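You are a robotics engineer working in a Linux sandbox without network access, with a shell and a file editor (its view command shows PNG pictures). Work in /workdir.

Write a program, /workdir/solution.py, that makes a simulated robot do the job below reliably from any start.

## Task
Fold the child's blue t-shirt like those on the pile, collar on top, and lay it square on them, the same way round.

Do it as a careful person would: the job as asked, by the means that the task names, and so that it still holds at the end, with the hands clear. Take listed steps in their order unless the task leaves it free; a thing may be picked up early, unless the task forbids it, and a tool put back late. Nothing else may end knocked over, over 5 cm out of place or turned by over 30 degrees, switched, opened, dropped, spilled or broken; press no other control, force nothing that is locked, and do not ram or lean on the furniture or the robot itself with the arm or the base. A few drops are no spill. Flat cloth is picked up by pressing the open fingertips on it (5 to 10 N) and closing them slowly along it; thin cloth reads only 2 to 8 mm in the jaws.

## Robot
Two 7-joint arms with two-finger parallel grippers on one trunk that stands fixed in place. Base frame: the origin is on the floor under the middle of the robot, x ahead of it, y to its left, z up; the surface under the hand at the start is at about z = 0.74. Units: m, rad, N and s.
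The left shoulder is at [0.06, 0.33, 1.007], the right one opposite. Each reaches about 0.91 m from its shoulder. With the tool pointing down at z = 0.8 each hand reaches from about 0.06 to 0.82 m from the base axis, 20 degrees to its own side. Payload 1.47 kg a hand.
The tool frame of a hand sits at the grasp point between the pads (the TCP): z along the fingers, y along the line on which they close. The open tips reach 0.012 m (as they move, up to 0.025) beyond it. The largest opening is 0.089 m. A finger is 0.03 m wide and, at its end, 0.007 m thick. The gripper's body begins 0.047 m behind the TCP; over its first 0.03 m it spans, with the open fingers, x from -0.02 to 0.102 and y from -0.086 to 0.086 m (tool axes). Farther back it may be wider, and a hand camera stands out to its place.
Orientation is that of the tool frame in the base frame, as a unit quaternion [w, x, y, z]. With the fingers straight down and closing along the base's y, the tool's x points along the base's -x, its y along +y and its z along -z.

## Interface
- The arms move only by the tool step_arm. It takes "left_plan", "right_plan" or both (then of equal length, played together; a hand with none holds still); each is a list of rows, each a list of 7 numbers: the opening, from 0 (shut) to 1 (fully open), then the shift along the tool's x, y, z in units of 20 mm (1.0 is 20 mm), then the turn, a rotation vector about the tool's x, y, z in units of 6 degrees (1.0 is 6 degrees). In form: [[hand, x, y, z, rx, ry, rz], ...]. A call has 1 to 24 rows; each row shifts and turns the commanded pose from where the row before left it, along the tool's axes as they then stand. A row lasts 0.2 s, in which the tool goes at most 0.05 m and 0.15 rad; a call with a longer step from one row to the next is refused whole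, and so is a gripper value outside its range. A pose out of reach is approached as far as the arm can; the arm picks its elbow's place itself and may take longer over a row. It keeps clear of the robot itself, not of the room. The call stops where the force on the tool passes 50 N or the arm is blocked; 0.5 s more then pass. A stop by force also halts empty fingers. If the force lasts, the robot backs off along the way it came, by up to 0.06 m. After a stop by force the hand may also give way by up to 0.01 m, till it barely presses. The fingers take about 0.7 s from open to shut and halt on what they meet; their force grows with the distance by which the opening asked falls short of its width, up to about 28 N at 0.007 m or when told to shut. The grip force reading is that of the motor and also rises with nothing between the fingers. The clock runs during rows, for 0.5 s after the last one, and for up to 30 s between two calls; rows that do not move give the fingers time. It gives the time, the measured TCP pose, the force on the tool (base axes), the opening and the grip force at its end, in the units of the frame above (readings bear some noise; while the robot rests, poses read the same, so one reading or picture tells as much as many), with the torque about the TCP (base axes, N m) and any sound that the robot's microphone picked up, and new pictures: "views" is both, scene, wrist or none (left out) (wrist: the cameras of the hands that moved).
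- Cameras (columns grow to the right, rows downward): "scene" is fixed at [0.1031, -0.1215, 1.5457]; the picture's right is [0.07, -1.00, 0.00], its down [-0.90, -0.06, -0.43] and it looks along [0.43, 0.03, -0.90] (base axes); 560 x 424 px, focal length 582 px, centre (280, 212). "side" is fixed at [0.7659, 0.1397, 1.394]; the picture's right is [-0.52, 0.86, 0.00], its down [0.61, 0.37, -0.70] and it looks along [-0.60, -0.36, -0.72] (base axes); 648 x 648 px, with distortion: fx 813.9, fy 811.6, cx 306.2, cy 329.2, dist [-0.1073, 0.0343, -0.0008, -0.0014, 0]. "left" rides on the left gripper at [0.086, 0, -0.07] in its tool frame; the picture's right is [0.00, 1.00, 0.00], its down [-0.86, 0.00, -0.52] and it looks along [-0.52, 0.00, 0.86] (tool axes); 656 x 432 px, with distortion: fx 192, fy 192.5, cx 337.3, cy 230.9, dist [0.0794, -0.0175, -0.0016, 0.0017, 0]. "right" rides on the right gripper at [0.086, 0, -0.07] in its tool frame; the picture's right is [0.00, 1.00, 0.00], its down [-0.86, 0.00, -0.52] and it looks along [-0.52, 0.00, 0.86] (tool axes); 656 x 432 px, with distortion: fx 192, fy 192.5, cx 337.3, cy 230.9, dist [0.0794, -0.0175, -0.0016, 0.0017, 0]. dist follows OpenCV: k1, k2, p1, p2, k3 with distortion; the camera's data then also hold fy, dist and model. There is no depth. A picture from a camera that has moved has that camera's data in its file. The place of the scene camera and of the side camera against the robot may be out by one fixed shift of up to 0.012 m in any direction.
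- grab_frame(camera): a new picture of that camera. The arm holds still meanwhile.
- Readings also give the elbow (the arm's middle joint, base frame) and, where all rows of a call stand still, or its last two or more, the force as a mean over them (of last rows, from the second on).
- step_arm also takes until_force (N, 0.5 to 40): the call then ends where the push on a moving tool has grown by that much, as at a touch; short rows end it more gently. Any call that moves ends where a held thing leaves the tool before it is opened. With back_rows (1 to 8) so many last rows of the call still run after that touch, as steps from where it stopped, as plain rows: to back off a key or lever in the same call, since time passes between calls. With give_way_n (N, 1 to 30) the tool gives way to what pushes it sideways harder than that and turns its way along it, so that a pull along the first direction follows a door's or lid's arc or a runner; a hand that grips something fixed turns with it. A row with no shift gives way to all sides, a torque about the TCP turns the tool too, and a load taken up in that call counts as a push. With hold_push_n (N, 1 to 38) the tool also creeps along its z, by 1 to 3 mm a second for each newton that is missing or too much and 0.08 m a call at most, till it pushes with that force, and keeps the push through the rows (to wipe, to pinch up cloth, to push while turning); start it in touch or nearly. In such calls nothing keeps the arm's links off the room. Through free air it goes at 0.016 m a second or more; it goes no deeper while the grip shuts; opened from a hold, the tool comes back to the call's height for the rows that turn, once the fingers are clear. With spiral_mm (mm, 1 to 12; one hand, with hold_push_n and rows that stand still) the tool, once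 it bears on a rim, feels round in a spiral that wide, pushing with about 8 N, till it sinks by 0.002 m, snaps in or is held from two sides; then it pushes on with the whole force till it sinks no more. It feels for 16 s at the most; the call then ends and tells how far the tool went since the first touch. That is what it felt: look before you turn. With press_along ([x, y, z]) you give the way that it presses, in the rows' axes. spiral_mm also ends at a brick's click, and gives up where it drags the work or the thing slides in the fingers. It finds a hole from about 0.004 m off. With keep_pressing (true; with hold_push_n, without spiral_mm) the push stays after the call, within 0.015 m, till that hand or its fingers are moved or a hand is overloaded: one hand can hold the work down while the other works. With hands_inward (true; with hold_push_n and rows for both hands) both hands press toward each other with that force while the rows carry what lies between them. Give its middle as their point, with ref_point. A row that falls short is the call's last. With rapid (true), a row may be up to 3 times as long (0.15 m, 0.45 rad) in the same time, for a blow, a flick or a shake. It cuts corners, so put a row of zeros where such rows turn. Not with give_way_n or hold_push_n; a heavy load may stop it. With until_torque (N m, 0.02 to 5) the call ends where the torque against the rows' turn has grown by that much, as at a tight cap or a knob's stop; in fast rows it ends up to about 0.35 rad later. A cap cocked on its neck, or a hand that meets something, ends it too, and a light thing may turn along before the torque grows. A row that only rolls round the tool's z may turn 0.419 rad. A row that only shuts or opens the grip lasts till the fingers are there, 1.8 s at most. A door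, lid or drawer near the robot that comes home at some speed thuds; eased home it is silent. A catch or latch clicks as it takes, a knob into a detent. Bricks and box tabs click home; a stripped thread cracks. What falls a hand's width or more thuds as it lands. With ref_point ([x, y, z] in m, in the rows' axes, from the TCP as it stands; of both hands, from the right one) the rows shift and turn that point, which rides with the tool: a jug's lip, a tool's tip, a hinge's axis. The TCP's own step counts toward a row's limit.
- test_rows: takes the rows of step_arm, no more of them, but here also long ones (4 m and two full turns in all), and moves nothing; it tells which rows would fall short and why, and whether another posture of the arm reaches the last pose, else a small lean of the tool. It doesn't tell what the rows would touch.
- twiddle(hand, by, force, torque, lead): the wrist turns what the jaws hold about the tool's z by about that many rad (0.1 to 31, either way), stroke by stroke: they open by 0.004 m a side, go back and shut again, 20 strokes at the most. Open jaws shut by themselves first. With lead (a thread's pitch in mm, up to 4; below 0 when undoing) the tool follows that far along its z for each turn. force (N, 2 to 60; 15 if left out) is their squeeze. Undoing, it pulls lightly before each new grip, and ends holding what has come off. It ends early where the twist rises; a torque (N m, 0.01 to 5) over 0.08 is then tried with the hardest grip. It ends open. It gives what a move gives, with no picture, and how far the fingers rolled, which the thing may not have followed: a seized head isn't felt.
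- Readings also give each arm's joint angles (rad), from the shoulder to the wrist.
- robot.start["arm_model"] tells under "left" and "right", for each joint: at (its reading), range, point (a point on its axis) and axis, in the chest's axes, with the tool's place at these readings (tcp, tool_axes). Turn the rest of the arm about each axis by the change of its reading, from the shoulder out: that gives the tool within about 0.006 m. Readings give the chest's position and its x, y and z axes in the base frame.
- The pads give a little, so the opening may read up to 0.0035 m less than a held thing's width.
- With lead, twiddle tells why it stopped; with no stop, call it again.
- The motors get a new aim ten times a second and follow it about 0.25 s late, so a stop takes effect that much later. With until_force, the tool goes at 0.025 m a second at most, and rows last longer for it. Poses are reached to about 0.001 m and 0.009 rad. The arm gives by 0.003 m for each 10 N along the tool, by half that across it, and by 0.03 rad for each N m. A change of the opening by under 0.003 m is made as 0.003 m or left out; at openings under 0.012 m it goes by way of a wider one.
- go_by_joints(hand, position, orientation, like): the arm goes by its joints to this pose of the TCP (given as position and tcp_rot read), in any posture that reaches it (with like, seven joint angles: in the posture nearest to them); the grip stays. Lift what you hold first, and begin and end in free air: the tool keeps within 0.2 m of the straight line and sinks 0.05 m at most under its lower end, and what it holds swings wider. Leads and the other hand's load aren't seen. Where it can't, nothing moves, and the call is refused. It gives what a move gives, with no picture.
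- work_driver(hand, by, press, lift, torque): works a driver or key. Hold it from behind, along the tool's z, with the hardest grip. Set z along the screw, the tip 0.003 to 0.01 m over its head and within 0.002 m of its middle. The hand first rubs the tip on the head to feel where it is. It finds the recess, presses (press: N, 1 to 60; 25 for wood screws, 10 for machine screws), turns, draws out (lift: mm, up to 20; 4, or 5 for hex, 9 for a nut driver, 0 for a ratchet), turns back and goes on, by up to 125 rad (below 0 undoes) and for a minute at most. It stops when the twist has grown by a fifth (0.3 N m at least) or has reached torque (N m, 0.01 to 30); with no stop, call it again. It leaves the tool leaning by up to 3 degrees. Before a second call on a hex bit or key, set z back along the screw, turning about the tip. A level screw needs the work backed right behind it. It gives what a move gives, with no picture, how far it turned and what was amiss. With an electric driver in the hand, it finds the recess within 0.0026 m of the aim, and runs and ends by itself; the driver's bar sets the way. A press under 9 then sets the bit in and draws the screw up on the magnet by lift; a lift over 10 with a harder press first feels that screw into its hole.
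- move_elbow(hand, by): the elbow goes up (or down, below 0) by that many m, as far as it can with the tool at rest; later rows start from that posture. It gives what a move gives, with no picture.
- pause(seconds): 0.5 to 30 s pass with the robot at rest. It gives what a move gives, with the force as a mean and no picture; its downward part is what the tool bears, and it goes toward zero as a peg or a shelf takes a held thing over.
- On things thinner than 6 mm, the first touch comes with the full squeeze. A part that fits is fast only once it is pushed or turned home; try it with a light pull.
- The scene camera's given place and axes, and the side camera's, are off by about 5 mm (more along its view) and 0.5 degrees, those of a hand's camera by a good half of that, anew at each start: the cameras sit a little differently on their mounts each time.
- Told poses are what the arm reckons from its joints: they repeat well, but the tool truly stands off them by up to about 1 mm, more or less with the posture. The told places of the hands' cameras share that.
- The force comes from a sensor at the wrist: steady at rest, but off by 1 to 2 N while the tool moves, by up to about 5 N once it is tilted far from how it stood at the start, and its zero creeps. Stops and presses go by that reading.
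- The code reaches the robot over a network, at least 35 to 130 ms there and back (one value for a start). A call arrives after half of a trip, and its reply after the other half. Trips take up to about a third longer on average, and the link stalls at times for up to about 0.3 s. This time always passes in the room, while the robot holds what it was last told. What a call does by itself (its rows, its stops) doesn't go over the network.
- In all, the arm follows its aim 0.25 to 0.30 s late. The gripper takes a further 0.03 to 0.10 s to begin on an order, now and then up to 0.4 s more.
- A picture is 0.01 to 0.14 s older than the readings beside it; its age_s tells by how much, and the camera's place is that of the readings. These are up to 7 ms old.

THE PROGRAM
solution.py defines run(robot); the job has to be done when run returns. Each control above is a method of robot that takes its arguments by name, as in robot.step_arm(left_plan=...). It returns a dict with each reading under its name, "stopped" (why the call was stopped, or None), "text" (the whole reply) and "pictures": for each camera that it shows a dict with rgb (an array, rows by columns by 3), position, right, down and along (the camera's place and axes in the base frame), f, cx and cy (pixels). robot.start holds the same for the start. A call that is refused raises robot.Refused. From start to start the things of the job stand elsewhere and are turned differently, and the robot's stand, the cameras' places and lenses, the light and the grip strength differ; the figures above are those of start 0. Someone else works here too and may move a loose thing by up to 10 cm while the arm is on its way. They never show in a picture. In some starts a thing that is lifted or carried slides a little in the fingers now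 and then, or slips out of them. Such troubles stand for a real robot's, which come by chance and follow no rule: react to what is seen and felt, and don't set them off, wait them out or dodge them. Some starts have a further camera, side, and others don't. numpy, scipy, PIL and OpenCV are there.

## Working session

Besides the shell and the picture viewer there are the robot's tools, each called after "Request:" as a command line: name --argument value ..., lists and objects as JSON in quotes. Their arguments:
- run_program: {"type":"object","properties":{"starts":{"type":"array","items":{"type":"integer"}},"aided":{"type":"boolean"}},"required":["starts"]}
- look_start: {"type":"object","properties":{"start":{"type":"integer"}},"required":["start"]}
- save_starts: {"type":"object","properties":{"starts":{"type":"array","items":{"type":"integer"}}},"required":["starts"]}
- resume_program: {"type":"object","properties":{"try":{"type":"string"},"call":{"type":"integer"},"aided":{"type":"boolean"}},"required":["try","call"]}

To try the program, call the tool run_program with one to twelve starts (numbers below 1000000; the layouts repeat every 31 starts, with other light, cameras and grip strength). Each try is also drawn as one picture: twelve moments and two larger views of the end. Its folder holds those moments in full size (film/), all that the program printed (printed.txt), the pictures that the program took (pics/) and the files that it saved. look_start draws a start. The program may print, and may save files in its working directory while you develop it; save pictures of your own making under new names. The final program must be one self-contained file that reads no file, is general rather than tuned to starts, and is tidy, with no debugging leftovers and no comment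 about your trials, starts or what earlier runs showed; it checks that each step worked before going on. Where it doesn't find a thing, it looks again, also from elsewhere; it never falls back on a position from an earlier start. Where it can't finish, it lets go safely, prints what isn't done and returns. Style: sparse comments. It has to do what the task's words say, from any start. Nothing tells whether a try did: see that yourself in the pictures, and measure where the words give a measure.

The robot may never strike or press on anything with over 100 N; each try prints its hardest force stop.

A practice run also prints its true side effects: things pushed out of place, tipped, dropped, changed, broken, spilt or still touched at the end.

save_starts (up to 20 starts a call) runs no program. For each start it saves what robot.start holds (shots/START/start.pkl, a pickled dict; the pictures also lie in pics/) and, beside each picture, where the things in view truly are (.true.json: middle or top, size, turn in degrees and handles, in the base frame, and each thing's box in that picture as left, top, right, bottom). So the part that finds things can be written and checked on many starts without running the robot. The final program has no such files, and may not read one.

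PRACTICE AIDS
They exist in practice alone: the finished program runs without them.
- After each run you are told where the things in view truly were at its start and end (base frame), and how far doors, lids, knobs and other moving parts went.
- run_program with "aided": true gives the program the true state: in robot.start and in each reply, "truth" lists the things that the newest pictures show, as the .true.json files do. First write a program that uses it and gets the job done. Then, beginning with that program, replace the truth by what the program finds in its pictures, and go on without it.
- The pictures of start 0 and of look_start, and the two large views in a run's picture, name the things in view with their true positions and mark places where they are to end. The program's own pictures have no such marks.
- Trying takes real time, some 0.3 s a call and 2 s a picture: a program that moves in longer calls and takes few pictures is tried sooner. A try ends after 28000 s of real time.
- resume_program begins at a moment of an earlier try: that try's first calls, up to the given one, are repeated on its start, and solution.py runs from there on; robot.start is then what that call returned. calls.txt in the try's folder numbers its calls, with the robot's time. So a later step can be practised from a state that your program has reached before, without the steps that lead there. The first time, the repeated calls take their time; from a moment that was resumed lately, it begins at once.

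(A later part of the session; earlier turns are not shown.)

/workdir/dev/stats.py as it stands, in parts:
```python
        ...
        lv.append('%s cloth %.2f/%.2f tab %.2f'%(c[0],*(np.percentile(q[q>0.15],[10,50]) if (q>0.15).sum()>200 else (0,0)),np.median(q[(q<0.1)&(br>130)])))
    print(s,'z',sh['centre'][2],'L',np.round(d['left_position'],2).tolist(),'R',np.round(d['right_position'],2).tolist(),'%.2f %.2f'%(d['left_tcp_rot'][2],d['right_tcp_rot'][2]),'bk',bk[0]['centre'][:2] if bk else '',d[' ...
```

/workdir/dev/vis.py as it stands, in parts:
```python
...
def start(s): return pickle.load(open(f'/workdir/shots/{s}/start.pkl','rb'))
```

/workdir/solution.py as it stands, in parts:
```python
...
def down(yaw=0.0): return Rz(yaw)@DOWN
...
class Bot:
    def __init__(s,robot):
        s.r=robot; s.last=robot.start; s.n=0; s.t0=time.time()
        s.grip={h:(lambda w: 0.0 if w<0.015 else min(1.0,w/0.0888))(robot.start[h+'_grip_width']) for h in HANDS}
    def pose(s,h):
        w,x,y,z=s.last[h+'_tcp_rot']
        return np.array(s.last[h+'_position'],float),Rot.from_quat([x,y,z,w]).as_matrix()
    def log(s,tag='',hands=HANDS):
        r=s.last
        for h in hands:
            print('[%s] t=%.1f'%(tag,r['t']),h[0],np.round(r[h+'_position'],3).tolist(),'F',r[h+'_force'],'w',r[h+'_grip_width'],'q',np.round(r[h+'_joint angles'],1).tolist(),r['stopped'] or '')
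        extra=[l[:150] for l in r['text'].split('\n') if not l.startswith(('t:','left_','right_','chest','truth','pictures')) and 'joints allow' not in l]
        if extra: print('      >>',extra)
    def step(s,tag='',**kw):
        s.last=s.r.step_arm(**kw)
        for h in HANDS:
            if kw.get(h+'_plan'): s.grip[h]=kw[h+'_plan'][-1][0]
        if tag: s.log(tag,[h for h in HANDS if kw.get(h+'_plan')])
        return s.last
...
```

```bash
cd /workdir; cat > dev/core.py <<'E'
"""Fold the t-shirt like those on the pile and lay it on them.

The shirt lies face down. Both sides are folded in, then the collar is brought down to the hem.
The packet is turned on the table, slid behind the pile and drawn onto it by its fold.
"""
from dataclasses import dataclass, replace

import cv2
import numpy as np
from scipy.spatial import cKDTree
from scipy.spatial.transform import Rotation

SIDE = {'left': 1, 'right': -1}
TABLE = 0.74
JAW = 0.0888            # largest opening
TIP = 0.025             # shut fingertips beyond the TCP
WRIST, WRIST_OFFSET = 0.272, 0.076
REACH = (0.175, 0.622)  # shoulder to wrist, with the elbow neither shut nor straight
DOWN = np.diag([-1.0, 1.0, -1.0])
DEG = np.pi / 180

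# Half of the shirt's pattern: u from the hem to the collar, v from the centre line.
HEM, SLEEVE = np.array([0, 0.166]), np.array([0.345, 0.252])
NECKLINE = [(0.44, 0.052), (0.429, 0.028), (0.426, 0)]
OPEN_SIDE = [(0, 0), HEM, (0.262, 0.166), (0.245, 0.203), SLEEVE, (0.402, 0.135)] + NECKLINE
FOLDED_SIDE = [(0, 0), (0, 0.0945), (0.421, 0.0945)] + NECKLINE
PACKET_SIDE = [(-0.1145, 0), (-0.1145, 0.0945), (0.0955, 0.0945), (0.1145, 0.052), (0.1035, 0.028), (0.1005, 0)]

CELL = 0.002
ORIGIN = np.array([0.13, -0.80])
GRID = np.stack(np.meshgrid(np.arange(450), np.arange(720), indexing='ij'), -1) * CELL + ORIGIN


class Trouble(Exception):
    pass


def unit(angle):
    return np.array([np.cos(angle), np.sin(angle)])


def across(v):
    return np.array([-v[1], v[0]])


def wrap(angle):
    return (angle + np.pi) % (2 * np.pi) - np.pi


def pattern(left, right):
    return np.vstack([np.array(left, float), np.array(right, float)[-2:0:-1] * [1, -1]])


@dataclass
class Shape:
    """An outline placed on the table."""
    outline: np.ndarray
    origin: np.ndarray
    angle: float
    scale: np.ndarray
    height: float

    @property
    def u(self):
        return unit(self.angle)

    @property
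    def v(self):
        return across(self.u)

    @property
    def size(self):
        return np.ptp(self.outline, axis=0) * self.scale

    @property
    def middle(self):
        return self.place((self.outline.min(0) + self.outline.max(0)) / 2)

    def place(self, points):
        return self.origin + (np.asarray(points) * self.scale) @ np.array([self.u, self.v])

    def local(self, points):
        return (points - self.origin) @ np.array([self.u, self.v]).T

    def border(self):
        """Points along the outline and their outward normals."""
        corners = self.place(self.outline)
        points, normals = [], []
        for a, b in zip(corners, np.roll(corners, -1, 0)):
            n = max(1, int(np.linalg.norm(b - a) / CELL))
            points.append(a + np.outer((np.arange(n) + 0.5) / n, b - a))
            normals.append(np.tile(across(b - a) / np.linalg.norm(b - a), (n, 1)))
        return np.vstack(points), np.vstack(normals)


# ---------------------------------------------------------------- arms

def pose(xy, z, yaw, lean=(0, 0), opening=JAW):
    """Fingertip place, yaw, the way the wrist leans off the vertical (rad), opening."""
    return np.array([xy[0], xy[1], z, yaw, lean[0], lean[1], opening], float)


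def shifted(p, xy=(0, 0), z=0.0, opening=None):
    return pose(p[:2] + xy, p[2] + z, p[3], p[4:6], p[6] if opening is None else opening)


def tool_axes(p):
    return (Rotation.from_rotvec([-p[5], p[4], 0]) * Rotation.from_rotvec([0, 0, p[3]])).as_matrix() @ DOWN


class Arms:
    def __init__(self, robot):
        self.robot, self.reading = robot, robot.start
        chest, axes = np.array(robot.start['chest position']), np.array(robot.start['chest axes'])
        model = robot.start.get('arm_model')
        self.shoulder = {h: chest + np.array(model[h]['point'][0] if model else [0.06, 0.33 * SIDE[h], 0]) @ axes for h in SIDE}
        self.opening = {h: self.width(h) for h in SIDE}

    def width(self, hand):
        return self.reading[hand + '_grip_width']

    def tool(self, hand):
        w, x, y, z = self.reading[hand + '_tcp_rot']
        return np.array(self.reading[hand + '_position']), Rotation.from_quat([x, y, z, w]).as_matrix()

    def pose(self, hand):
        tcp, axes = self.tool(hand)
        tip = tcp + TIP * axes[:, 2]
        lean = -axes[:2, 2] / np.sinc(np.arccos(np.clip(-axes[2, 2], -1, 1)) / np.pi)
        upright = Rotation.from_rotvec([lean[1], -lean[0], 0]).as_matrix() @ axes @ DOWN
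        out = tip - self.shoulder[hand]
        # The last joint tells which full turn the wrist is in.
        rough = SIDE[hand] * (self.reading[hand + '_joint angles'][6] + np.pi) + np.arctan2(out[1], out[0])
        yaw = rough + wrap(np.arctan2(upright[1, 0], upright[0, 0]) - rough)
        return pose(tip, tip[2], yaw, lean, self.opening[hand])

    def stretch(self, hand, p):
        axis = tool_axes(p)[:, 2]
        d = p[:3] - WRIST * axis - self.shoulder[hand]
        return np.hypot(d @ axis, np.linalg.norm(np.cross(d, axis)) - WRIST_OFFSET)

    def within_reach(self, hand, p, level=False):
        """The pose, leaned as little as the reach asks; level keeps both fingertips equally high."""
        way = unit(p[3]) if level else p[:2] - self.shoulder[hand][:2]
        for extra in sorted(range(-30, 31), key=abs):
            q = p.copy()
            q[4:6] += extra * DEG * way / np.linalg.norm(way)
            if REACH[0] <= self.stretch(hand, q) <= REACH[1]:
                return q
        raise Trouble(f'the {hand} hand cannot reach {np.round(p[:3], 2)}')

    def rows(self, hand, path):
        tcp, axes = self.tool(hand)
        rows = []
        for p in path:
            new_axes = tool_axes(p)
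            new_tcp = p[:3] - TIP * new_axes[:, 2]
            turn = Rotation.from_matrix(axes.T @ new_axes).as_rotvec()
            rows.append(np.r_[np.clip(p[6] / JAW, 0, 1), axes.T @ (new_tcp - tcp) / 0.02, turn / (6 * DEG)].tolist())
            tcp, axes = new_tcp, new_axes
        return rows

    def play(self, plans, **options):
        self.reading = self.robot.step_arm(**{h + '_plan': rows for h, rows in plans.items()}, **options)
        self.opening.update({h: rows[-1][0] * JAW for h, rows in plans.items()})
        if self.reading['stopped']:
            raise Trouble(f"the move was stopped ({self.reading['stopped']})")

    def move(self, ways, step=0.04, level=False, **options):
        """Take each hand through its pose or list of poses, all hands in step."""
        ways = {h: [self.pose(h)] + [self.within_reach(h, p, level) for p in np.atleast_2d(w)] for h, w in ways.items()}
        paths = {h: [] for h in ways}
        for leg in zip(*(np.diff(w, axis=0) for w in ways.values()), *(w[:-1] for w in ways.values())):
            changes, starts = leg[:len(ways)], leg[len(ways):]
            n = max(1, *(int(np.ceil(max(np.linalg.norm(d[:3]) / step, np.linalg.norm(d[3:6]) / 0.125))) for d in changes))
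            for h, p, d in zip(ways, starts, changes):
                paths[h] += [p + d * k / n for k in range(1, n + 1)]
        plans = {h: self.rows(h, path) for h, path in paths.items()}
        for i in range(0, len(next(iter(plans.values()))), 24):
            self.play({h: rows[i:i + 24] for h, rows in plans.items()}, **options)
        for h, w in ways.items():
            miss = self.pose(h) - w[-1]
            if np.linalg.norm(miss[:2 if options else 3]) > 0.015 or np.linalg.norm(miss[3:6]) > 0.15:
                raise Trouble(f'the {h} hand fell short of its aim')

    def press(self, hands, force):
        for _ in range(4):
            self.play({h: [[self.opening[h] / JAW] + [0] * 6] * 4 for h in hands}, hold_push_n=force)
            if all(self.reading[h + '_force'][2] > 0.5 * force for h in hands):
                return
        raise Trouble('the fingers found nothing to press on')

    def rise(self, hands, z):
        now = {h: self.pose(h) for h in hands}
        self.move({h: shifted(p, z=max(0, z - p[2])) for h, p in now.items()})

    def spheres(self):
        """Balls that cover both hands, to tell what they hide from a camera."""
        for hand in SIDE:
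            tcp, axes = self.tool(hand)
            y = self.width(hand) / 2
            balls = [(x, s * (y + dy), z, r) for s in (1, -1) for x in (-0.009, 0.009)
                     for dy, z, r in ((0.003, 0.016, 0.012), (0.005, 0.004, 0.013), (0.008, -0.01, 0.016),
                                      (0.014, -0.025, 0.021), (0.018, -0.042, 0.026))]
            balls += [(0, s, -0.075, 0.042) for s in (-0.04, -0.02, 0, 0.02, 0.04)]
            balls += [(0, 0, z, 0.062) for z in (-0.12, -0.16, -0.2, -0.25)] + [(0.09, 0, -0.075, 0.04)]
            for *centre, radius in balls:
                yield tcp + axes @ centre, radius

    def picture(self, hand):
        self.reading = self.robot.grab_frame(camera=hand)
        return dict(self.reading['pictures'][hand], hidden=list(self.spheres()))


# ---------------------------------------------------------------- seeing

def top_view(pic, height):
    """The picture laid on the grid at that height, and how well it shows each cell (0: not at all)."""
    rays = (np.dstack([GRID, np.full(GRID.shape[:2], height)]) - pic['position']).astype(np.float32)
    rays /= np.linalg.norm(rays, axis=2, keepdims=True)
    depth = np.maximum(rays @ np.float32(pic['along']), 0.05)
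    x, y = rays @ np.float32(pic['right']) / depth, rays @ np.float32(pic['down']) / depth
    k1, k2, p1, p2, k3 = pic.get('dist', [0] * 5)
    r2 = x * x + y * y
    radial = 1 + r2 * (k1 + r2 * (k2 + r2 * k3))
    col = pic['f'] * (x * radial + 2 * p1 * x * y + p2 * (r2 + 2 * x * x)) + pic['cx']
    row = pic.get('fy', pic['f']) * (y * radial + p1 * (r2 + 2 * y * y) + 2 * p2 * x * y) + pic['cy']
    rows, cols = pic['rgb'].shape[:2]
    seen = (r2 < 3.2) & (col > 2) & (col < cols - 3) & (row > 2) & (row < rows - 3) & (rays[..., 2] < -0.4)
    for centre, radius in pic['hidden']:
        d = np.float32(centre - pic['position'])
        if d @ d > radius ** 2:
            seen &= rays @ d < np.sqrt(d @ d - radius ** 2)
    rgb = cv2.remap(np.float32(pic['rgb']), np.float32(col), np.float32(row), cv2.INTER_LINEAR)
    return rgb, seen * rays[..., 2] ** 8


class View:
    """Where the pictures show blue cloth, taken to lie at one height."""

    def __init__(self, pictures, height):
        total, weight = 0, 0
        for pic in pictures:
            rgb, w = top_view(pic, height)
            rgb = cv2.GaussianBlur(rgb, (0, 0), 0.7)
            blue = (rgb[..., 2] - rgb[..., 0]) / (rgb[..., 2] + rgb[..., 0] + 20)
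            cloth = blue[(blue > 0.13) & (w > 0)]
            total = total + w * (blue - (np.median(cloth) - 0.14 if cloth.size > 200 else 0.13))
            weight = weight + w
        self.seen = weight > 0
        blobs = cv2.morphologyEx(np.uint8(total > 0), cv2.MORPH_OPEN, np.ones((3, 3)))
        contours = [c for c in cv2.findContours(blobs, cv2.RETR_EXTERNAL, cv2.CHAIN_APPROX_NONE)[0] if len(c) > 40]
        self.cloth = cv2.drawContours(np.zeros_like(blobs), contours, -1, 1, -1) > 0
        rim = cv2.morphologyEx(np.uint8(self.cloth), cv2.MORPH_GRADIENT, cv2.getStructuringElement(cv2.MORPH_CROSS, (3, 3)))
        self.edge = GRID[(rim & cv2.erode(np.uint8(self.seen), np.ones((5, 5)))) > 0]

    def shows(self, points):
        i, j = np.clip(np.round((points - ORIGIN) / CELL).astype(int), 0, np.array(self.seen.shape) - 1).T
        return self.seen[i, j]

    def search(self, shape, radius, turn):
        """The shape's best rough place within that distance and angle of where it is."""
        coarse, half = 3 * CELL, int(np.abs(shape.outline - shape.outline.mean(0)).max() * 1.5 / (3 * CELL)) + 5
        image = np.pad(np.where(self.cloth, 1, -1 * self.seen).astype(np.float32)[::3, ::3], half)
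        places = GRID[::3, ::3]
        too_far = np.linalg.norm(places - shape.middle, axis=2) > radius
        best, best_score = shape, -np.inf
        for angle in shape.angle + np.arange(-turn, turn + 1e-6, 5 * DEG):
            turned = replace(shape, angle=angle)
            corners = np.int32(np.round((turned.place(shape.outline) - turned.middle) / coarse))[:, ::-1] + half
            inside = cv2.fillPoly(np.zeros((2 * half + 1,) * 2, np.float32), [corners], 1)
            score = cv2.matchTemplate(image, 2 * inside - cv2.dilate(inside, np.ones((9, 9))), cv2.TM_CCORR)
            score[too_far] = -np.inf
            if score.max() > best_score:
                best_score = score.max()
                best = replace(turned, origin=turned.origin - turned.middle + places.reshape(-1, 2)[score.argmax()])
        return best

    def fit(self, shape, free=5, near=None, radius=None):
        """Draw the shape onto the cloth's edge: by shifting (free=2), also turning (3), also scaling (5)."""
        edge = self.edge if near is None else self.edge[np.linalg.norm(self.edge - near, axis=1) < radius]
        for slack in (0.015, 0.015, 0.01, 0.01, 0.006, 0.006, 0.004, 0.004, 0.004) if len(edge) else ():
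            points, normals = shape.border()
            distance, i = cKDTree(points).query(edge)
            p, n = points[i], normals[i]
            arm = p - shape.origin
            slopes = np.c_[n, n[:, 1] * arm[:, 0] - n[:, 0] * arm[:, 1],
                           (n @ shape.u) * (arm @ shape.u), (n @ shape.v) * (arm @ shape.v)][:, :free]
            weighted = slopes.T * (distance < 3 * slack) / (1 + (distance / slack) ** 2)
            damping = np.diag([2, 2, 0.05, 0.05, 0.05][:free])
            d = np.r_[np.linalg.solve(weighted @ slopes + damping, weighted @ np.sum((edge - p) * n, axis=1)), [0] * 3]
            shape = replace(shape, origin=shape.origin + d[:2], angle=shape.angle + d[2], scale=shape.scale * (1 + d[3:5]))
        return shape

    def misfit(self, shape, near=None, radius=None):
        """How far the cloth's edge is from each point of the shape's outline that is in view."""
        points = shape.border()[0]
        keep = np.all([self.shows(points + d) for d in ((0.008, 0), (-0.008, 0), (0, 0.008), (0, -0.008))], axis=0)
        if near is not None:
            keep &= np.linalg.norm(points - near, axis=1) < radius
        if keep.sum() < (20 if near is not None else 0.6 * len(points)) or not len(self.edge):
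            return np.ones(1)
        return cKDTree(self.edge).query(points[keep])[0]

    def find(self, shape, radius, turn, free=5):
        found = self.fit(self.search(shape, radius, turn), free)
        return found if self.matches(found) and np.abs(found.scale - 1).max() < 0.2 else None

    def matches(self, shape, near=None, radius=None):
        return np.percentile(self.misfit(shape, near, radius), 85) < 0.012


def pile_height(pictures, pile):
    """The height at which two pictures of the pile's top agree best."""
    inner = np.all(np.abs(pile.local(GRID)) < 0.4 * pile.size, axis=2)

    def agreement(height):
        (a, seen_a), (b, seen_b) = (top_view(p, height) for p in pictures)
        both = inner & (seen_a * seen_b > 0)
        return np.corrcoef(a[both, 0], b[both, 0])[0, 1] if both.sum() > 100 else -1

    rough = max(TABLE + np.arange(0.01, 0.11, 0.012), key=agreement)
    return max(rough + np.arange(-0.006, 0.007, 0.003), key=agreement)
E
cat > dev/t_survey.py <<'E'
import pickle
def run(robot):
    a=Arms(robot); out={}
    a.move({'left':pose((0.53,0.17),1.10,np.pi),'right':pose((0.47,-0.2),1.10,-np.pi)})
    out['survey']=[a.picture(h) for h in SIDE]
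    th={}
    for t in robot.start['truth']+a.reading['truth']: th[(t['name'],t['centre'][2])]=t
    out['truth']=list(th.values())
    p=max((t for t in th.values() if 'folded' in t['name']),key=lambda t:t['centre'][2]); c=np.array(p['centre'][:2])
    out['pile']=[]
    for d in (0.06,-0.06):
        a.move({'right':pose(c+(0,d),1.0,-np.pi)}); out['pile'].append(a.picture('right'))
    pickle.dump(out,open('survey.pkl','wb'))
    print(a.reading['right_joint angles'])
E
cat dev/core.py dev/t_survey.py > solution.py; python3 -c "import solution"
```

```text
(no output)
```

Request:
run_program --starts '[0,2,7,10,13,18,24,25,26,27,29,30]' --aided true

```text
start 0: the program crashed; ended at 7 s after 3 calls; force stops 0; side effects: none; picture: runs/016_start0/film.png
truly, at the start (base frame, m): small blue t-shirt middle [0.481, -0.068, 0.742], its own corners (two of the hem, then the upper outer ends) [[0.235, -0.212, 0.742], [0.266, 0.119, 0.742], [0.619, 0.172, 0.743], [0.572, -0.33, 0.743]], the middle of its top edge [0.683, -0.087, 0.742], 100% lying open; folded blue t-shirt middle [0.36, -0.483, 0.771], turned -100.0 degrees; folded blue t-shirt middle [0.37, -0.486, 0.75], turned -103.0 degrees
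truly, at the end (base frame, m): small blue t-shirt middle [0.481, -0.068, 0.742], its own corners (two of the hem, then the upper outer ends) [[0.235, -0.212, 0.742], [0.266, 0.119, 0.742], [0.619, 0.172, 0.743], [0.572, -0.33, 0.743]], the middle of its top edge [0.683, -0.087, 0.742], 100% lying open
Traceback (most recent call last):
  File "solution.py", line 328, in run
    out['survey']=[a.picture(h) for h in SIDE]
                   ~~~~~~~~~^^^
  File "solution.py", line 212, in picture
    return dict(self.reading['pictures'][hand], hidden=list(self.spheres()))
                                                       ~~~~^^^^^^^^^^^^^^^^
  File "solution.py", line 200, in spheres
    tcp, axes = self.tool(hand)
                ~~~~~~~~~^^^^^^
  File "solution.py", line 123, in tool
    w, x, y, z = self.reading[hand + '_tcp_rot']
                 ~~~~~~~~~~~~^^^^^^^^^^^^^^^^^^^
KeyError: 'left_tcp_rot'

start 2: the program crashed; ended at 7 s after 3 calls; force stops 0; side effects: none; picture: runs/016_start2/film.png
truly, at the start (base frame, m): small blue t-shirt middle [0.477, 0.035, 0.742], its own corners (two of the hem, then the upper outer ends) [[0.265, -0.155, 0.742], [0.229, 0.176, 0.742], [0.564, 0.298, 0.743], [0.618, -0.204, 0.743]], the middle of its top edge [0.679, 0.056, 0.742], 100% lying open; folded blue t-shirt middle [0.496, -0.427, 0.771], turned -56.0 degrees; folded blue t-shirt middle [0.501, -0.421, 0.75], turned -59.0 degrees
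truly, at the end (base frame, m): small blue t-shirt middle [0.477, 0.035, 0.742], its own corners (two of the hem, then the upper outer ends) [[0.265, -0.155, 0.742], [0.229, 0.176, 0.742], [0.564, 0.298, 0.743], [0.618, -0.204, 0.743]], the middle of its top edge [0.679, 0.056, 0.742], 100% lying open; folded blue t-shirt middle [0.496, -0.427, 0.771], turned -56.0 degrees; folded blue t-shirt middle [0.501, -0.421, 0.75], turned -59.0 degrees
Traceback (most recent call last):
  File "solution.py", line 328, in run
    out['survey']=[a.picture(h) for h in SIDE]
                   ~~~~~~~~~^^^
  File "solution.py", line 212, in picture
    return dict(self.reading['pictures'][hand], hidden=list(self.spheres()))
                                                       ~~~~^^^^^^^^^^^^^^^^
  File "solution.py", line 200, in spheres
    tcp, axes = self.tool(hand)
                ~~~~~~~~~^^^^^^
  File "solution.py", line 123, in tool
    w, x, y, z = self.reading[hand + '_tcp_rot']
                 ~~~~~~~~~~~~^^^^^^^^^^^^^^^^^^^
KeyError: 'left_tcp_rot'

start 7: the program crashed; ended at 7 s after 3 calls; force stops 0; side effects: none; picture: runs/016_start7/film.png
truly, at the start (base frame, m): small blue t-shirt middle [0.478, 0.073, 0.742], its own corners (two of the hem, then the upper outer ends) [[0.223, -0.054, 0.742], [0.276, 0.274, 0.742], [0.632, 0.304, 0.743], [0.551, -0.194, 0.743]], the middle of its top edge [0.678, 0.041, 0.742], 100% lying open; folded blue t-shirt middle [0.376, -0.437, 0.771], turned -110.0 degrees; folded blue t-shirt middle [0.385, -0.434, 0.75], turned -113.0 degrees
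truly, at the end (base frame, m): small blue t-shirt middle [0.478, 0.073, 0.742], its own corners (two of the hem, then the upper outer ends) [[0.223, -0.054, 0.742], [0.276, 0.274, 0.742], [0.632, 0.304, 0.743], [0.551, -0.194, 0.743]], the middle of its top edge [0.678, 0.041, 0.742], 100% lying open; folded blue t-shirt middle [0.376, -0.437, 0.771], turned -110.0 degrees
Traceback (most recent call last):
  File "solution.py", line 328, in run
    out['survey']=[a.picture(h) for h in SIDE]
                   ~~~~~~~~~^^^
  File "solution.py", line 212, in picture
    return dict(self.reading['pictures'][hand], hidden=list(self.spheres()))
                                                       ~~~~^^^^^^^^^^^^^^^^
  File "solution.py", line 200, in spheres
    tcp, axes = self.tool(hand)
                ~~~~~~~~~^^^^^^
  File "solution.py", line 123, in tool
    w, x, y, z = self.reading[hand + '_tcp_rot']
                 ~~~~~~~~~~~~^^^^^^^^^^^^^^^^^^^
KeyError: 'left_tcp_rot'

start 10: the program crashed; ended at 6 s after 3 calls; force stops 0; side effects: none; picture: runs/016_start10/film.png
truly, at the start (base frame, m): small blue t-shirt middle [0.489, 0.054, 0.742], its own corners (two of the hem, then the upper outer ends) [[0.234, -0.074, 0.742], [0.286, 0.255, 0.742], [0.642, 0.286, 0.743], [0.563, -0.213, 0.743]], the middle of its top edge [0.689, 0.023, 0.742], 100% lying open; folded blue t-shirt middle [0.454, -0.426, 0.771], turned -115.0 degrees; folded blue t-shirt middle [0.463, -0.422, 0.75], turned -118.0 degrees; wash basket middle [0.62, 0.56, 0.782], turned -90.0 degrees
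truly, at the end (base frame, m): small blue t-shirt middle [0.489, 0.054, 0.742], its own corners (two of the hem, then the upper outer ends) [[0.234, -0.074, 0.742], [0.286, 0.255, 0.742], [0.642, 0.286, 0.743], [0.563, -0.213, 0.743]], the middle of its top edge [0.689, 0.023, 0.742], 100% lying open; folded blue t-shirt middle [0.454, -0.426, 0.771], turned -115.0 degrees; folded blue t-shirt middle [0.463, -0.422, 0.75], turned -118.0 degrees
Traceback (most recent call last):
  File "solution.py", line 328, in run
    out['survey']=[a.picture(h) for h in SIDE]
                   ~~~~~~~~~^^^
  File "solution.py", line 212, in picture
    return dict(self.reading['pictures'][hand], hidden=list(self.spheres()))
                                                       ~~~~^^^^^^^^^^^^^^^^
  File "solution.py", line 200, in spheres
    tcp, axes = self.tool(hand)
                ~~~~~~~~~^^^^^^
  File "solution.py", line 123, in tool
    w, x, y, z = self.reading[hand + '_tcp_rot']
                 ~~~~~~~~~~~~^^^^^^^^^^^^^^^^^^^
KeyError: 'left_tcp_rot'

start 13: the program crashed; ended at 6 s after 3 calls; force stops 0; side effects: none; picture: runs/016_start13/film.png
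truly, at the start (base frame, m): small blue t-shirt middle [0.531, 0.145, 0.742], its own corners (two of the hem, then the upper outer ends) [[0.275, 0.02, 0.742], [0.331, 0.349, 0.742], [0.687, 0.374, 0.743], [0.601, -0.123, 0.743]], the middle of its top edge [0.731, 0.111, 0.742], 100% lying open; folded blue t-shirt middle [0.523, -0.287, 0.771], turned -107.0 degrees; folded blue t-shirt middle [0.532, -0.286, 0.75], turned -109.0 degrees
truly, at the end (base frame, m): small blue t-shirt middle [0.531, 0.145, 0.742], its own corners (two of the hem, then the upper outer ends) [[0.275, 0.02, 0.742], [0.331, 0.349, 0.742], [0.687, 0.374, 0.743], [0.601, -0.123, 0.743]], the middle of its top edge [0.731, 0.111, 0.742], 100% lying open; folded blue t-shirt middle [0.523, -0.287, 0.771], turned -107.0 degrees; folded blue t-shirt middle [0.532, -0.286, 0.75], turned -109.0 degrees
Traceback (most recent call last):
  File "solution.py", line 328, in run
    out['survey']=[a.picture(h) for h in SIDE]
                   ~~~~~~~~~^^^
  File "solution.py", line 212, in picture
    return dict(self.reading['pictures'][hand], hidden=list(self.spheres()))
                                                       ~~~~^^^^^^^^^^^^^^^^
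  File "solution.py", line 200, in spheres
    tcp, axes = self.tool(hand)
                ~~~~~~~~~^^^^^^
  File "solution.py", line 123, in tool
    w, x, y, z = self.reading[hand + '_tcp_rot']
                 ~~~~~~~~~~~~^^^^^^^^^^^^^^^^^^^
KeyError: 'left_tcp_rot'

start 18: the program crashed; ended at 7 s after 3 calls; force stops 0; side effects: none; picture: runs/016_start18/film.png
truly, at the start (base frame, m): small blue t-shirt middle [0.484, 0.046, 0.742], its own corners (two of the hem, then the upper outer ends) [[0.288, -0.161, 0.742], [0.225, 0.166, 0.742], [0.549, 0.316, 0.743], [0.645, -0.18, 0.743]], the middle of its top edge [0.683, 0.085, 0.742], 100% lying open; folded blue t-shirt middle [0.341, -0.431, 0.771], turned -87.0 degrees; folded blue t-shirt middle [0.352, -0.425, 0.75], turned -90.0 degrees; wash basket middle [0.62, 0.56, 0.782], turned -90.0 degrees
truly, at the end (base frame, m): small blue t-shirt middle [0.484, 0.046, 0.742], its own corners (two of the hem, then the upper outer ends) [[0.288, -0.161, 0.742], [0.225, 0.166, 0.742], [0.549, 0.316, 0.743], [0.645, -0.18, 0.743]], the middle of its top edge [0.683, 0.085, 0.742], 100% lying open; folded blue t-shirt middle [0.341, -0.431, 0.771], turned -87.0 degrees
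Traceback (most recent call last):
  File "solution.py", line 328, in run
    out['survey']=[a.picture(h) for h in SIDE]
                   ~~~~~~~~~^^^
  File "solution.py", line 212, in picture
    return dict(self.reading['pictures'][hand], hidden=list(self.spheres()))
                                                       ~~~~^^^^^^^^^^^^^^^^
  File "solution.py", line 200, in spheres
    tcp, axes = self.tool(hand)
                ~~~~~~~~~^^^^^^
  File "solution.py", line 123, in tool
    w, x, y, z = self.reading[hand + '_tcp_rot']
                 ~~~~~~~~~~~~^^^^^^^^^^^^^^^^^^^
KeyError: 'left_tcp_rot'

start 24: the program crashed; ended at 6 s after 3 calls; force stops 0; side effects: none; picture: runs/016_start24/film.png
truly, at the start (base frame, m): small blue t-shirt middle [0.476, 0.043, 0.742], its own corners (two of the hem, then the upper outer ends) [[0.269, -0.153, 0.742], [0.224, 0.177, 0.742], [0.556, 0.308, 0.743], [0.623, -0.192, 0.743]], the middle of its top edge [0.677, 0.07, 0.742], 100% lying open; folded blue t-shirt middle [0.405, -0.435, 0.771], turned -61.0 degrees; wash basket middle [0.62, 0.56, 0.782], turned -90.0 degrees; folded blue t-shirt middle [0.411, -0.431, 0.75], turned -64.0 degrees
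truly, at the end (base frame, m): small blue t-shirt middle [0.476, 0.043, 0.742], its own corners (two of the hem, then the upper outer ends) [[0.269, -0.153, 0.742], [0.224, 0.177, 0.742], [0.556, 0.308, 0.743], [0.623, -0.192, 0.743]], the middle of its top edge [0.677, 0.07, 0.742], 100% lying open; folded blue t-shirt middle [0.405, -0.435, 0.771], turned -61.0 degrees; folded blue t-shirt middle [0.411, -0.431, 0.75], turned -64.0 degrees
Traceback (most recent call last):
  File "solution.py", line 328, in run
    out['survey']=[a.picture(h) for h in SIDE]
                   ~~~~~~~~~^^^
  File "solution.py", line 212, in picture
    return dict(self.reading['pictures'][hand], hidden=list(self.spheres()))
                                                       ~~~~^^^^^^^^^^^^^^^^
  File "solution.py", line 200, in spheres
    tcp, axes = self.tool(hand)
                ~~~~~~~~~^^^^^^
  File "solution.py", line 123, in tool
    w, x, y, z = self.reading[hand + '_tcp_rot']
                 ~~~~~~~~~~~~^^^^^^^^^^^^^^^^^^^
KeyError: 'left_tcp_rot'

start 25: the program crashed; ended at 7 s after 3 calls; force stops 0; side effects: none; picture: runs/016_start25/film.png
truly, at the start (base frame, m): small blue t-shirt middle [0.532, -0.091, 0.742], its own corners (two of the hem, then the upper outer ends) [[0.303, -0.261, 0.742], [0.298, 0.072, 0.742], [0.643, 0.163, 0.743], [0.651, -0.341, 0.743]], the middle of its top edge [0.735, -0.087, 0.742], 100% lying open; folded blue t-shirt middle [0.385, -0.538, 0.771], turned -97.0 degrees; folded blue t-shirt middle [0.395, -0.541, 0.75], turned -99.0 degrees
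truly, at the end (base frame, m): small blue t-shirt middle [0.532, -0.091, 0.742], its own corners (two of the hem, then the upper outer ends) [[0.303, -0.261, 0.742], [0.298, 0.072, 0.742], [0.643, 0.163, 0.743], [0.651, -0.341, 0.743]], the middle of its top edge [0.735, -0.087, 0.742], 100% lying open
Traceback (most recent call last):
  File "solution.py", line 328, in run
    out['survey']=[a.picture(h) for h in SIDE]
                   ~~~~~~~~~^^^
  File "solution.py", line 212, in picture
    return dict(self.reading['pictures'][hand], hidden=list(self.spheres()))
                                                       ~~~~^^^^^^^^^^^^^^^^
  File "solution.py", line 200, in spheres
    tcp, axes = self.tool(hand)
                ~~~~~~~~~^^^^^^
  File "solution.py", line 123, in tool
    w, x, y, z = self.reading[hand + '_tcp_rot']
                 ~~~~~~~~~~~~^^^^^^^^^^^^^^^^^^^
KeyError: 'left_tcp_rot'

start 26: the program crashed; ended at 7 s after 3 calls; force stops 0; side effects: none; picture: runs/016_start26/film.png
truly, at the start (base frame, m): small blue t-shirt middle [0.537, 0.142, 0.742], its own corners (two of the hem, then the upper outer ends) [[0.324, -0.048, 0.742], [0.29, 0.283, 0.742], [0.625, 0.404, 0.743], [0.677, -0.098, 0.743]], the middle of its top edge [0.739, 0.162, 0.742], 100% lying open; folded blue t-shirt middle [0.381, -0.264, 0.771], turned -85.0 degrees; folded blue t-shirt middle [0.393, -0.257, 0.75], turned -88.0 degrees
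truly, at the end (base frame, m): small blue t-shirt middle [0.537, 0.142, 0.742], its own corners (two of the hem, then the upper outer ends) [[0.324, -0.048, 0.742], [0.29, 0.283, 0.742], [0.625, 0.404, 0.743], [0.677, -0.098, 0.743]], the middle of its top edge [0.739, 0.162, 0.742], 100% lying open; folded blue t-shirt middle [0.381, -0.264, 0.771], turned -85.0 degrees; folded blue t-shirt middle [0.393, -0.257, 0.75], turned -88.0 degrees
Traceback (most recent call last):
  File "solution.py", line 328, in run
    out['survey']=[a.picture(h) for h in SIDE]
                   ~~~~~~~~~^^^
  File "solution.py", line 212, in picture
    return dict(self.reading['pictures'][hand], hidden=list(self.spheres()))
                                                       ~~~~^^^^^^^^^^^^^^^^
  File "solution.py", line 200, in spheres
    tcp, axes = self.tool(hand)
                ~~~~~~~~~^^^^^^
  File "solution.py", line 123, in tool
    w, x, y, z = self.reading[hand + '_tcp_rot']
                 ~~~~~~~~~~~~^^^^^^^^^^^^^^^^^^^
KeyError: 'left_tcp_rot'

start 27: the program crashed; ended at 7 s after 3 calls; force stops 0; side effects: none; picture: runs/016_start27/film.png
truly, at the start (base frame, m): small blue t-shirt middle [0.478, 0.157, 0.742], its own corners (two of the hem, then the upper outer ends) [[0.275, -0.043, 0.742], [0.223, 0.286, 0.742], [0.552, 0.424, 0.743], [0.631, -0.074, 0.743]], the middle of its top edge [0.678, 0.189, 0.742], 100% lying open; folded blue t-shirt middle [0.459, -0.285, 0.771], turned -104.0 degrees; folded blue t-shirt middle [0.468, -0.285, 0.75], turned -107.0 degrees; wash basket middle [0.62, 0.66, 0.782], turned -90.0 degrees
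truly, at the end (base frame, m): small blue t-shirt middle [0.478, 0.157, 0.742], its own corners (two of the hem, then the upper outer ends) [[0.275, -0.043, 0.742], [0.223, 0.286, 0.742], [0.552, 0.424, 0.743], [0.631, -0.074, 0.743]], the middle of its top edge [0.678, 0.189, 0.742], 100% lying open; folded blue t-shirt middle [0.459, -0.285, 0.771], turned -104.0 degrees; folded blue t-shirt middle [0.468, -0.285, 0.75], turned -107.0 degrees
Traceback (most recent call last):
  File "solution.py", line 328, in run
    out['survey']=[a.picture(h) for h in SIDE]
                   ~~~~~~~~~^^^
  File "solution.py", line 212, in picture
    return dict(self.reading['pictures'][hand], hidden=list(self.spheres()))
                                                       ~~~~^^^^^^^^^^^^^^^^
  File "solution.py", line 200, in spheres
    tcp, axes = self.tool(hand)
                ~~~~~~~~~^^^^^^
  File "solution.py", line 123, in tool
    w, x, y, z = self.reading[hand + '_tcp_rot']
                 ~~~~~~~~~~~~^^^^^^^^^^^^^^^^^^^
KeyError: 'left_tcp_rot'

start 29: the program crashed; ended at 7 s after 3 calls; force stops 0; side effects: none; picture: runs/016_start29/film.png
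truly, at the start (base frame, m): small blue t-shirt middle [0.544, 0.075, 0.742], its own corners (two of the hem, then the upper outer ends) [[0.325, -0.108, 0.742], [0.301, 0.224, 0.742], [0.64, 0.335, 0.743], [0.677, -0.169, 0.743]], the middle of its top edge [0.746, 0.089, 0.742], 100% lying open; folded blue t-shirt middle [0.455, -0.367, 0.771], turned -87.0 degrees; folded blue t-shirt middle [0.466, -0.361, 0.75], turned -90.0 degrees
truly, at the end (base frame, m): small blue t-shirt middle [0.544, 0.075, 0.742], its own corners (two of the hem, then the upper outer ends) [[0.325, -0.108, 0.742], [0.301, 0.224, 0.742], [0.64, 0.335, 0.743], [0.677, -0.169, 0.743]], the middle of its top edge [0.746, 0.089, 0.742], 100% lying open; folded blue t-shirt middle [0.455, -0.367, 0.771], turned -87.0 degrees; folded blue t-shirt middle [0.466, -0.361, 0.75], turned -90.0 degrees
Traceback (most recent call last):
  File "solution.py", line 328, in run
    out['survey']=[a.picture(h) for h in SIDE]
                   ~~~~~~~~~^^^
  File "solution.py", line 212, in picture
    return dict(self.reading['pictures'][hand], hidden=list(self.spheres()))
                                                       ~~~~^^^^^^^^^^^^^^^^
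  File "solution.py", line 200, in spheres
    tcp, axes = self.tool(hand)
                ~~~~~~~~~^^^^^^
  File "solution.py", line 123, in tool
    w, x, y, z = self.reading[hand + '_tcp_rot']
                 ~~~~~~~~~~~~^^^^^^^^^^^^^^^^^^^
KeyError: 'left_tcp_rot'

start 30: the program crashed; ended at 6 s after 3 calls; force stops 0; side effects: none; picture: runs/016_start30/film.png
truly, at the start (base frame, m): small blue t-shirt middle [0.491, 0.049, 0.742], its own corners (two of the hem, then the upper outer ends) [[0.307, -0.169, 0.742], [0.226, 0.154, 0.742], [0.54, 0.321, 0.742], [0.664, -0.168, 0.743]], the middle of its top edge [0.688, 0.098, 0.742], 100% lying open; folded blue t-shirt middle [0.442, -0.443, 0.771], turned -110.0 degrees; folded blue t-shirt middle [0.452, -0.44, 0.75], turned -113.0 degrees; wash basket middle [0.62, 0.56, 0.782], turned -90.0 degrees
truly, at the end (base frame, m): small blue t-shirt middle [0.491, 0.049, 0.742], its own corners (two of the hem, then the upper outer ends) [[0.307, -0.169, 0.742], [0.226, 0.154, 0.742], [0.54, 0.321, 0.742], [0.664, -0.168, 0.743]], the middle of its top edge [0.688, 0.098, 0.742], 100% lying open; folded blue t-shirt middle [0.442, -0.443, 0.771], turned -110.0 degrees; folded blue t-shirt middle [0.452, -0.44, 0.75], turned -113.0 degrees
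Traceback (most recent call last):
  File "solution.py", line 328, in run
    out['survey']=[a.picture(h) for h in SIDE]
                   ~~~~~~~~~^^^
  File "solution.py", line 212, in picture
    return dict(self.reading['pictures'][hand], hidden=list(self.spheres()))
                                                       ~~~~^^^^^^^^^^^^^^^^
  File "solution.py", line 200, in spheres
    tcp, axes = self.tool(hand)
                ~~~~~~~~~^^^^^^
  File "solution.py", line 123, in tool
    w, x, y, z = self.reading[hand + '_tcp_rot']
                 ~~~~~~~~~~~~^^^^^^^^^^^^^^^^^^^
KeyError: 'left_tcp_rot'
```

```bash
cd /workdir; python3 - <<'E'
s=open('dev/core.py').read()
s=s.replace("""        self.reading = self.robot.grab_frame(camera=hand)
        return dict(self.reading['pictures'][hand], hidden=list(self.spheres()))""","""        return dict(self.robot.grab_frame(camera=hand)['pictures'][hand], hidden=list(self.spheres()))""")
open('dev/core.py','w').write(s)
s=open('dev/t_survey.py').read()
s=s.replace("robot.start['truth']+a.reading['truth']","robot.start['truth']").replace("    print(a.reading['right_joint angles'])\n","")
open('dev/t_survey.py','w').write(s)
E
rm -rf runs/016_*; cat dev/core.py dev/t_survey.py > solution.py
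```

```text
(no output)
```

Request:
run_program --starts '[13,18,25,2]' --aided true

```text
start 13: the program ran to its end; ended at 9 s after 8 calls; force stops 0; side effects: none; picture: runs/017_start13/film.png
truly, at the start (base frame, m): small blue t-shirt middle [0.531, 0.145, 0.742], its own corners (two of the hem, then the upper outer ends) [[0.275, 0.02, 0.742], [0.331, 0.349, 0.742], [0.687, 0.374, 0.743], [0.601, -0.123, 0.743]], the middle of its top edge [0.731, 0.111, 0.742], 100% lying open; folded blue t-shirt middle [0.523, -0.287, 0.771], turned -107.0 degrees; folded blue t-shirt middle [0.532, -0.286, 0.75], turned -109.0 degrees
truly, at the end (base frame, m): small blue t-shirt middle [0.531, 0.145, 0.742], its own corners (two of the hem, then the upper outer ends) [[0.275, 0.02, 0.742], [0.331, 0.349, 0.742], [0.687, 0.374, 0.743], [0.601, -0.123, 0.743]], the middle of its top edge [0.731, 0.111, 0.742], 100% lying open; folded blue t-shirt middle [0.523, -0.287, 0.771], turned -107.0 degrees; folded blue t-shirt middle [0.532, -0.286, 0.75], turned -109.0 degrees

start 18: the program ran to its end; ended at 10 s after 8 calls; force stops 0; side effects: none; picture: runs/017_start18/film.png
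truly, at the start (base frame, m): small blue t-shirt middle [0.484, 0.046, 0.742], its own corners (two of the hem, then the upper outer ends) [[0.288, -0.161, 0.742], [0.225, 0.166, 0.742], [0.549, 0.316, 0.743], [0.645, -0.18, 0.743]], the middle of its top edge [0.683, 0.085, 0.742], 100% lying open; folded blue t-shirt middle [0.341, -0.431, 0.771], turned -87.0 degrees; folded blue t-shirt middle [0.352, -0.425, 0.75], turned -90.0 degrees; wash basket middle [0.62, 0.56, 0.782], turned -90.0 degrees
truly, at the end (base frame, m): small blue t-shirt middle [0.484, 0.046, 0.742], its own corners (two of the hem, then the upper outer ends) [[0.288, -0.161, 0.742], [0.225, 0.166, 0.742], [0.549, 0.316, 0.743], [0.645, -0.18, 0.743]], the middle of its top edge [0.683, 0.085, 0.742], 100% lying open; folded blue t-shirt middle [0.341, -0.431, 0.771], turned -87.0 degrees; folded blue t-shirt middle [0.352, -0.425, 0.75], turned -90.0 degrees

start 25: the program ran to its end; ended at 11 s after 8 calls; force stops 0; side effects: none; picture: runs/017_start25/film.png
truly, at the start (base frame, m): small blue t-shirt middle [0.532, -0.091, 0.742], its own corners (two of the hem, then the upper outer ends) [[0.303, -0.261, 0.742], [0.298, 0.072, 0.742], [0.643, 0.163, 0.743], [0.651, -0.341, 0.743]], the middle of its top edge [0.735, -0.087, 0.742], 100% lying open; folded blue t-shirt middle [0.385, -0.538, 0.771], turned -97.0 degrees; folded blue t-shirt middle [0.395, -0.541, 0.75], turned -99.0 degrees
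truly, at the end (base frame, m): small blue t-shirt middle [0.532, -0.091, 0.742], its own corners (two of the hem, then the upper outer ends) [[0.303, -0.261, 0.742], [0.298, 0.072, 0.742], [0.643, 0.163, 0.743], [0.651, -0.341, 0.743]], the middle of its top edge [0.735, -0.087, 0.742], 100% lying open; folded blue t-shirt middle [0.385, -0.538, 0.771], turned -97.0 degrees; folded blue t-shirt middle [0.395, -0.541, 0.75], turned -99.0 degrees

start 2: the program ran to its end; ended at 10 s after 8 calls; force stops 0; side effects: none; picture: runs/017_start2/film.png
truly, at the start (base frame, m): small blue t-shirt middle [0.477, 0.035, 0.742], its own corners (two of the hem, then the upper outer ends) [[0.265, -0.155, 0.742], [0.229, 0.176, 0.742], [0.564, 0.298, 0.743], [0.618, -0.204, 0.743]], the middle of its top edge [0.679, 0.056, 0.742], 100% lying open; folded blue t-shirt middle [0.496, -0.427, 0.771], turned -56.0 degrees; folded blue t-shirt middle [0.501, -0.421, 0.75], turned -59.0 degrees
truly, at the end (base frame, m): small blue t-shirt middle [0.477, 0.035, 0.742], its own corners (two of the hem, then the upper outer ends) [[0.265, -0.155, 0.742], [0.229, 0.176, 0.742], [0.564, 0.298, 0.743], [0.618, -0.204, 0.743]], the middle of its top edge [0.679, 0.056, 0.742], 100% lying open; folded blue t-shirt middle [0.496, -0.427, 0.771], turned -56.0 degrees; folded blue t-shirt middle [0.501, -0.421, 0.75], turned -59.0 degrees
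```

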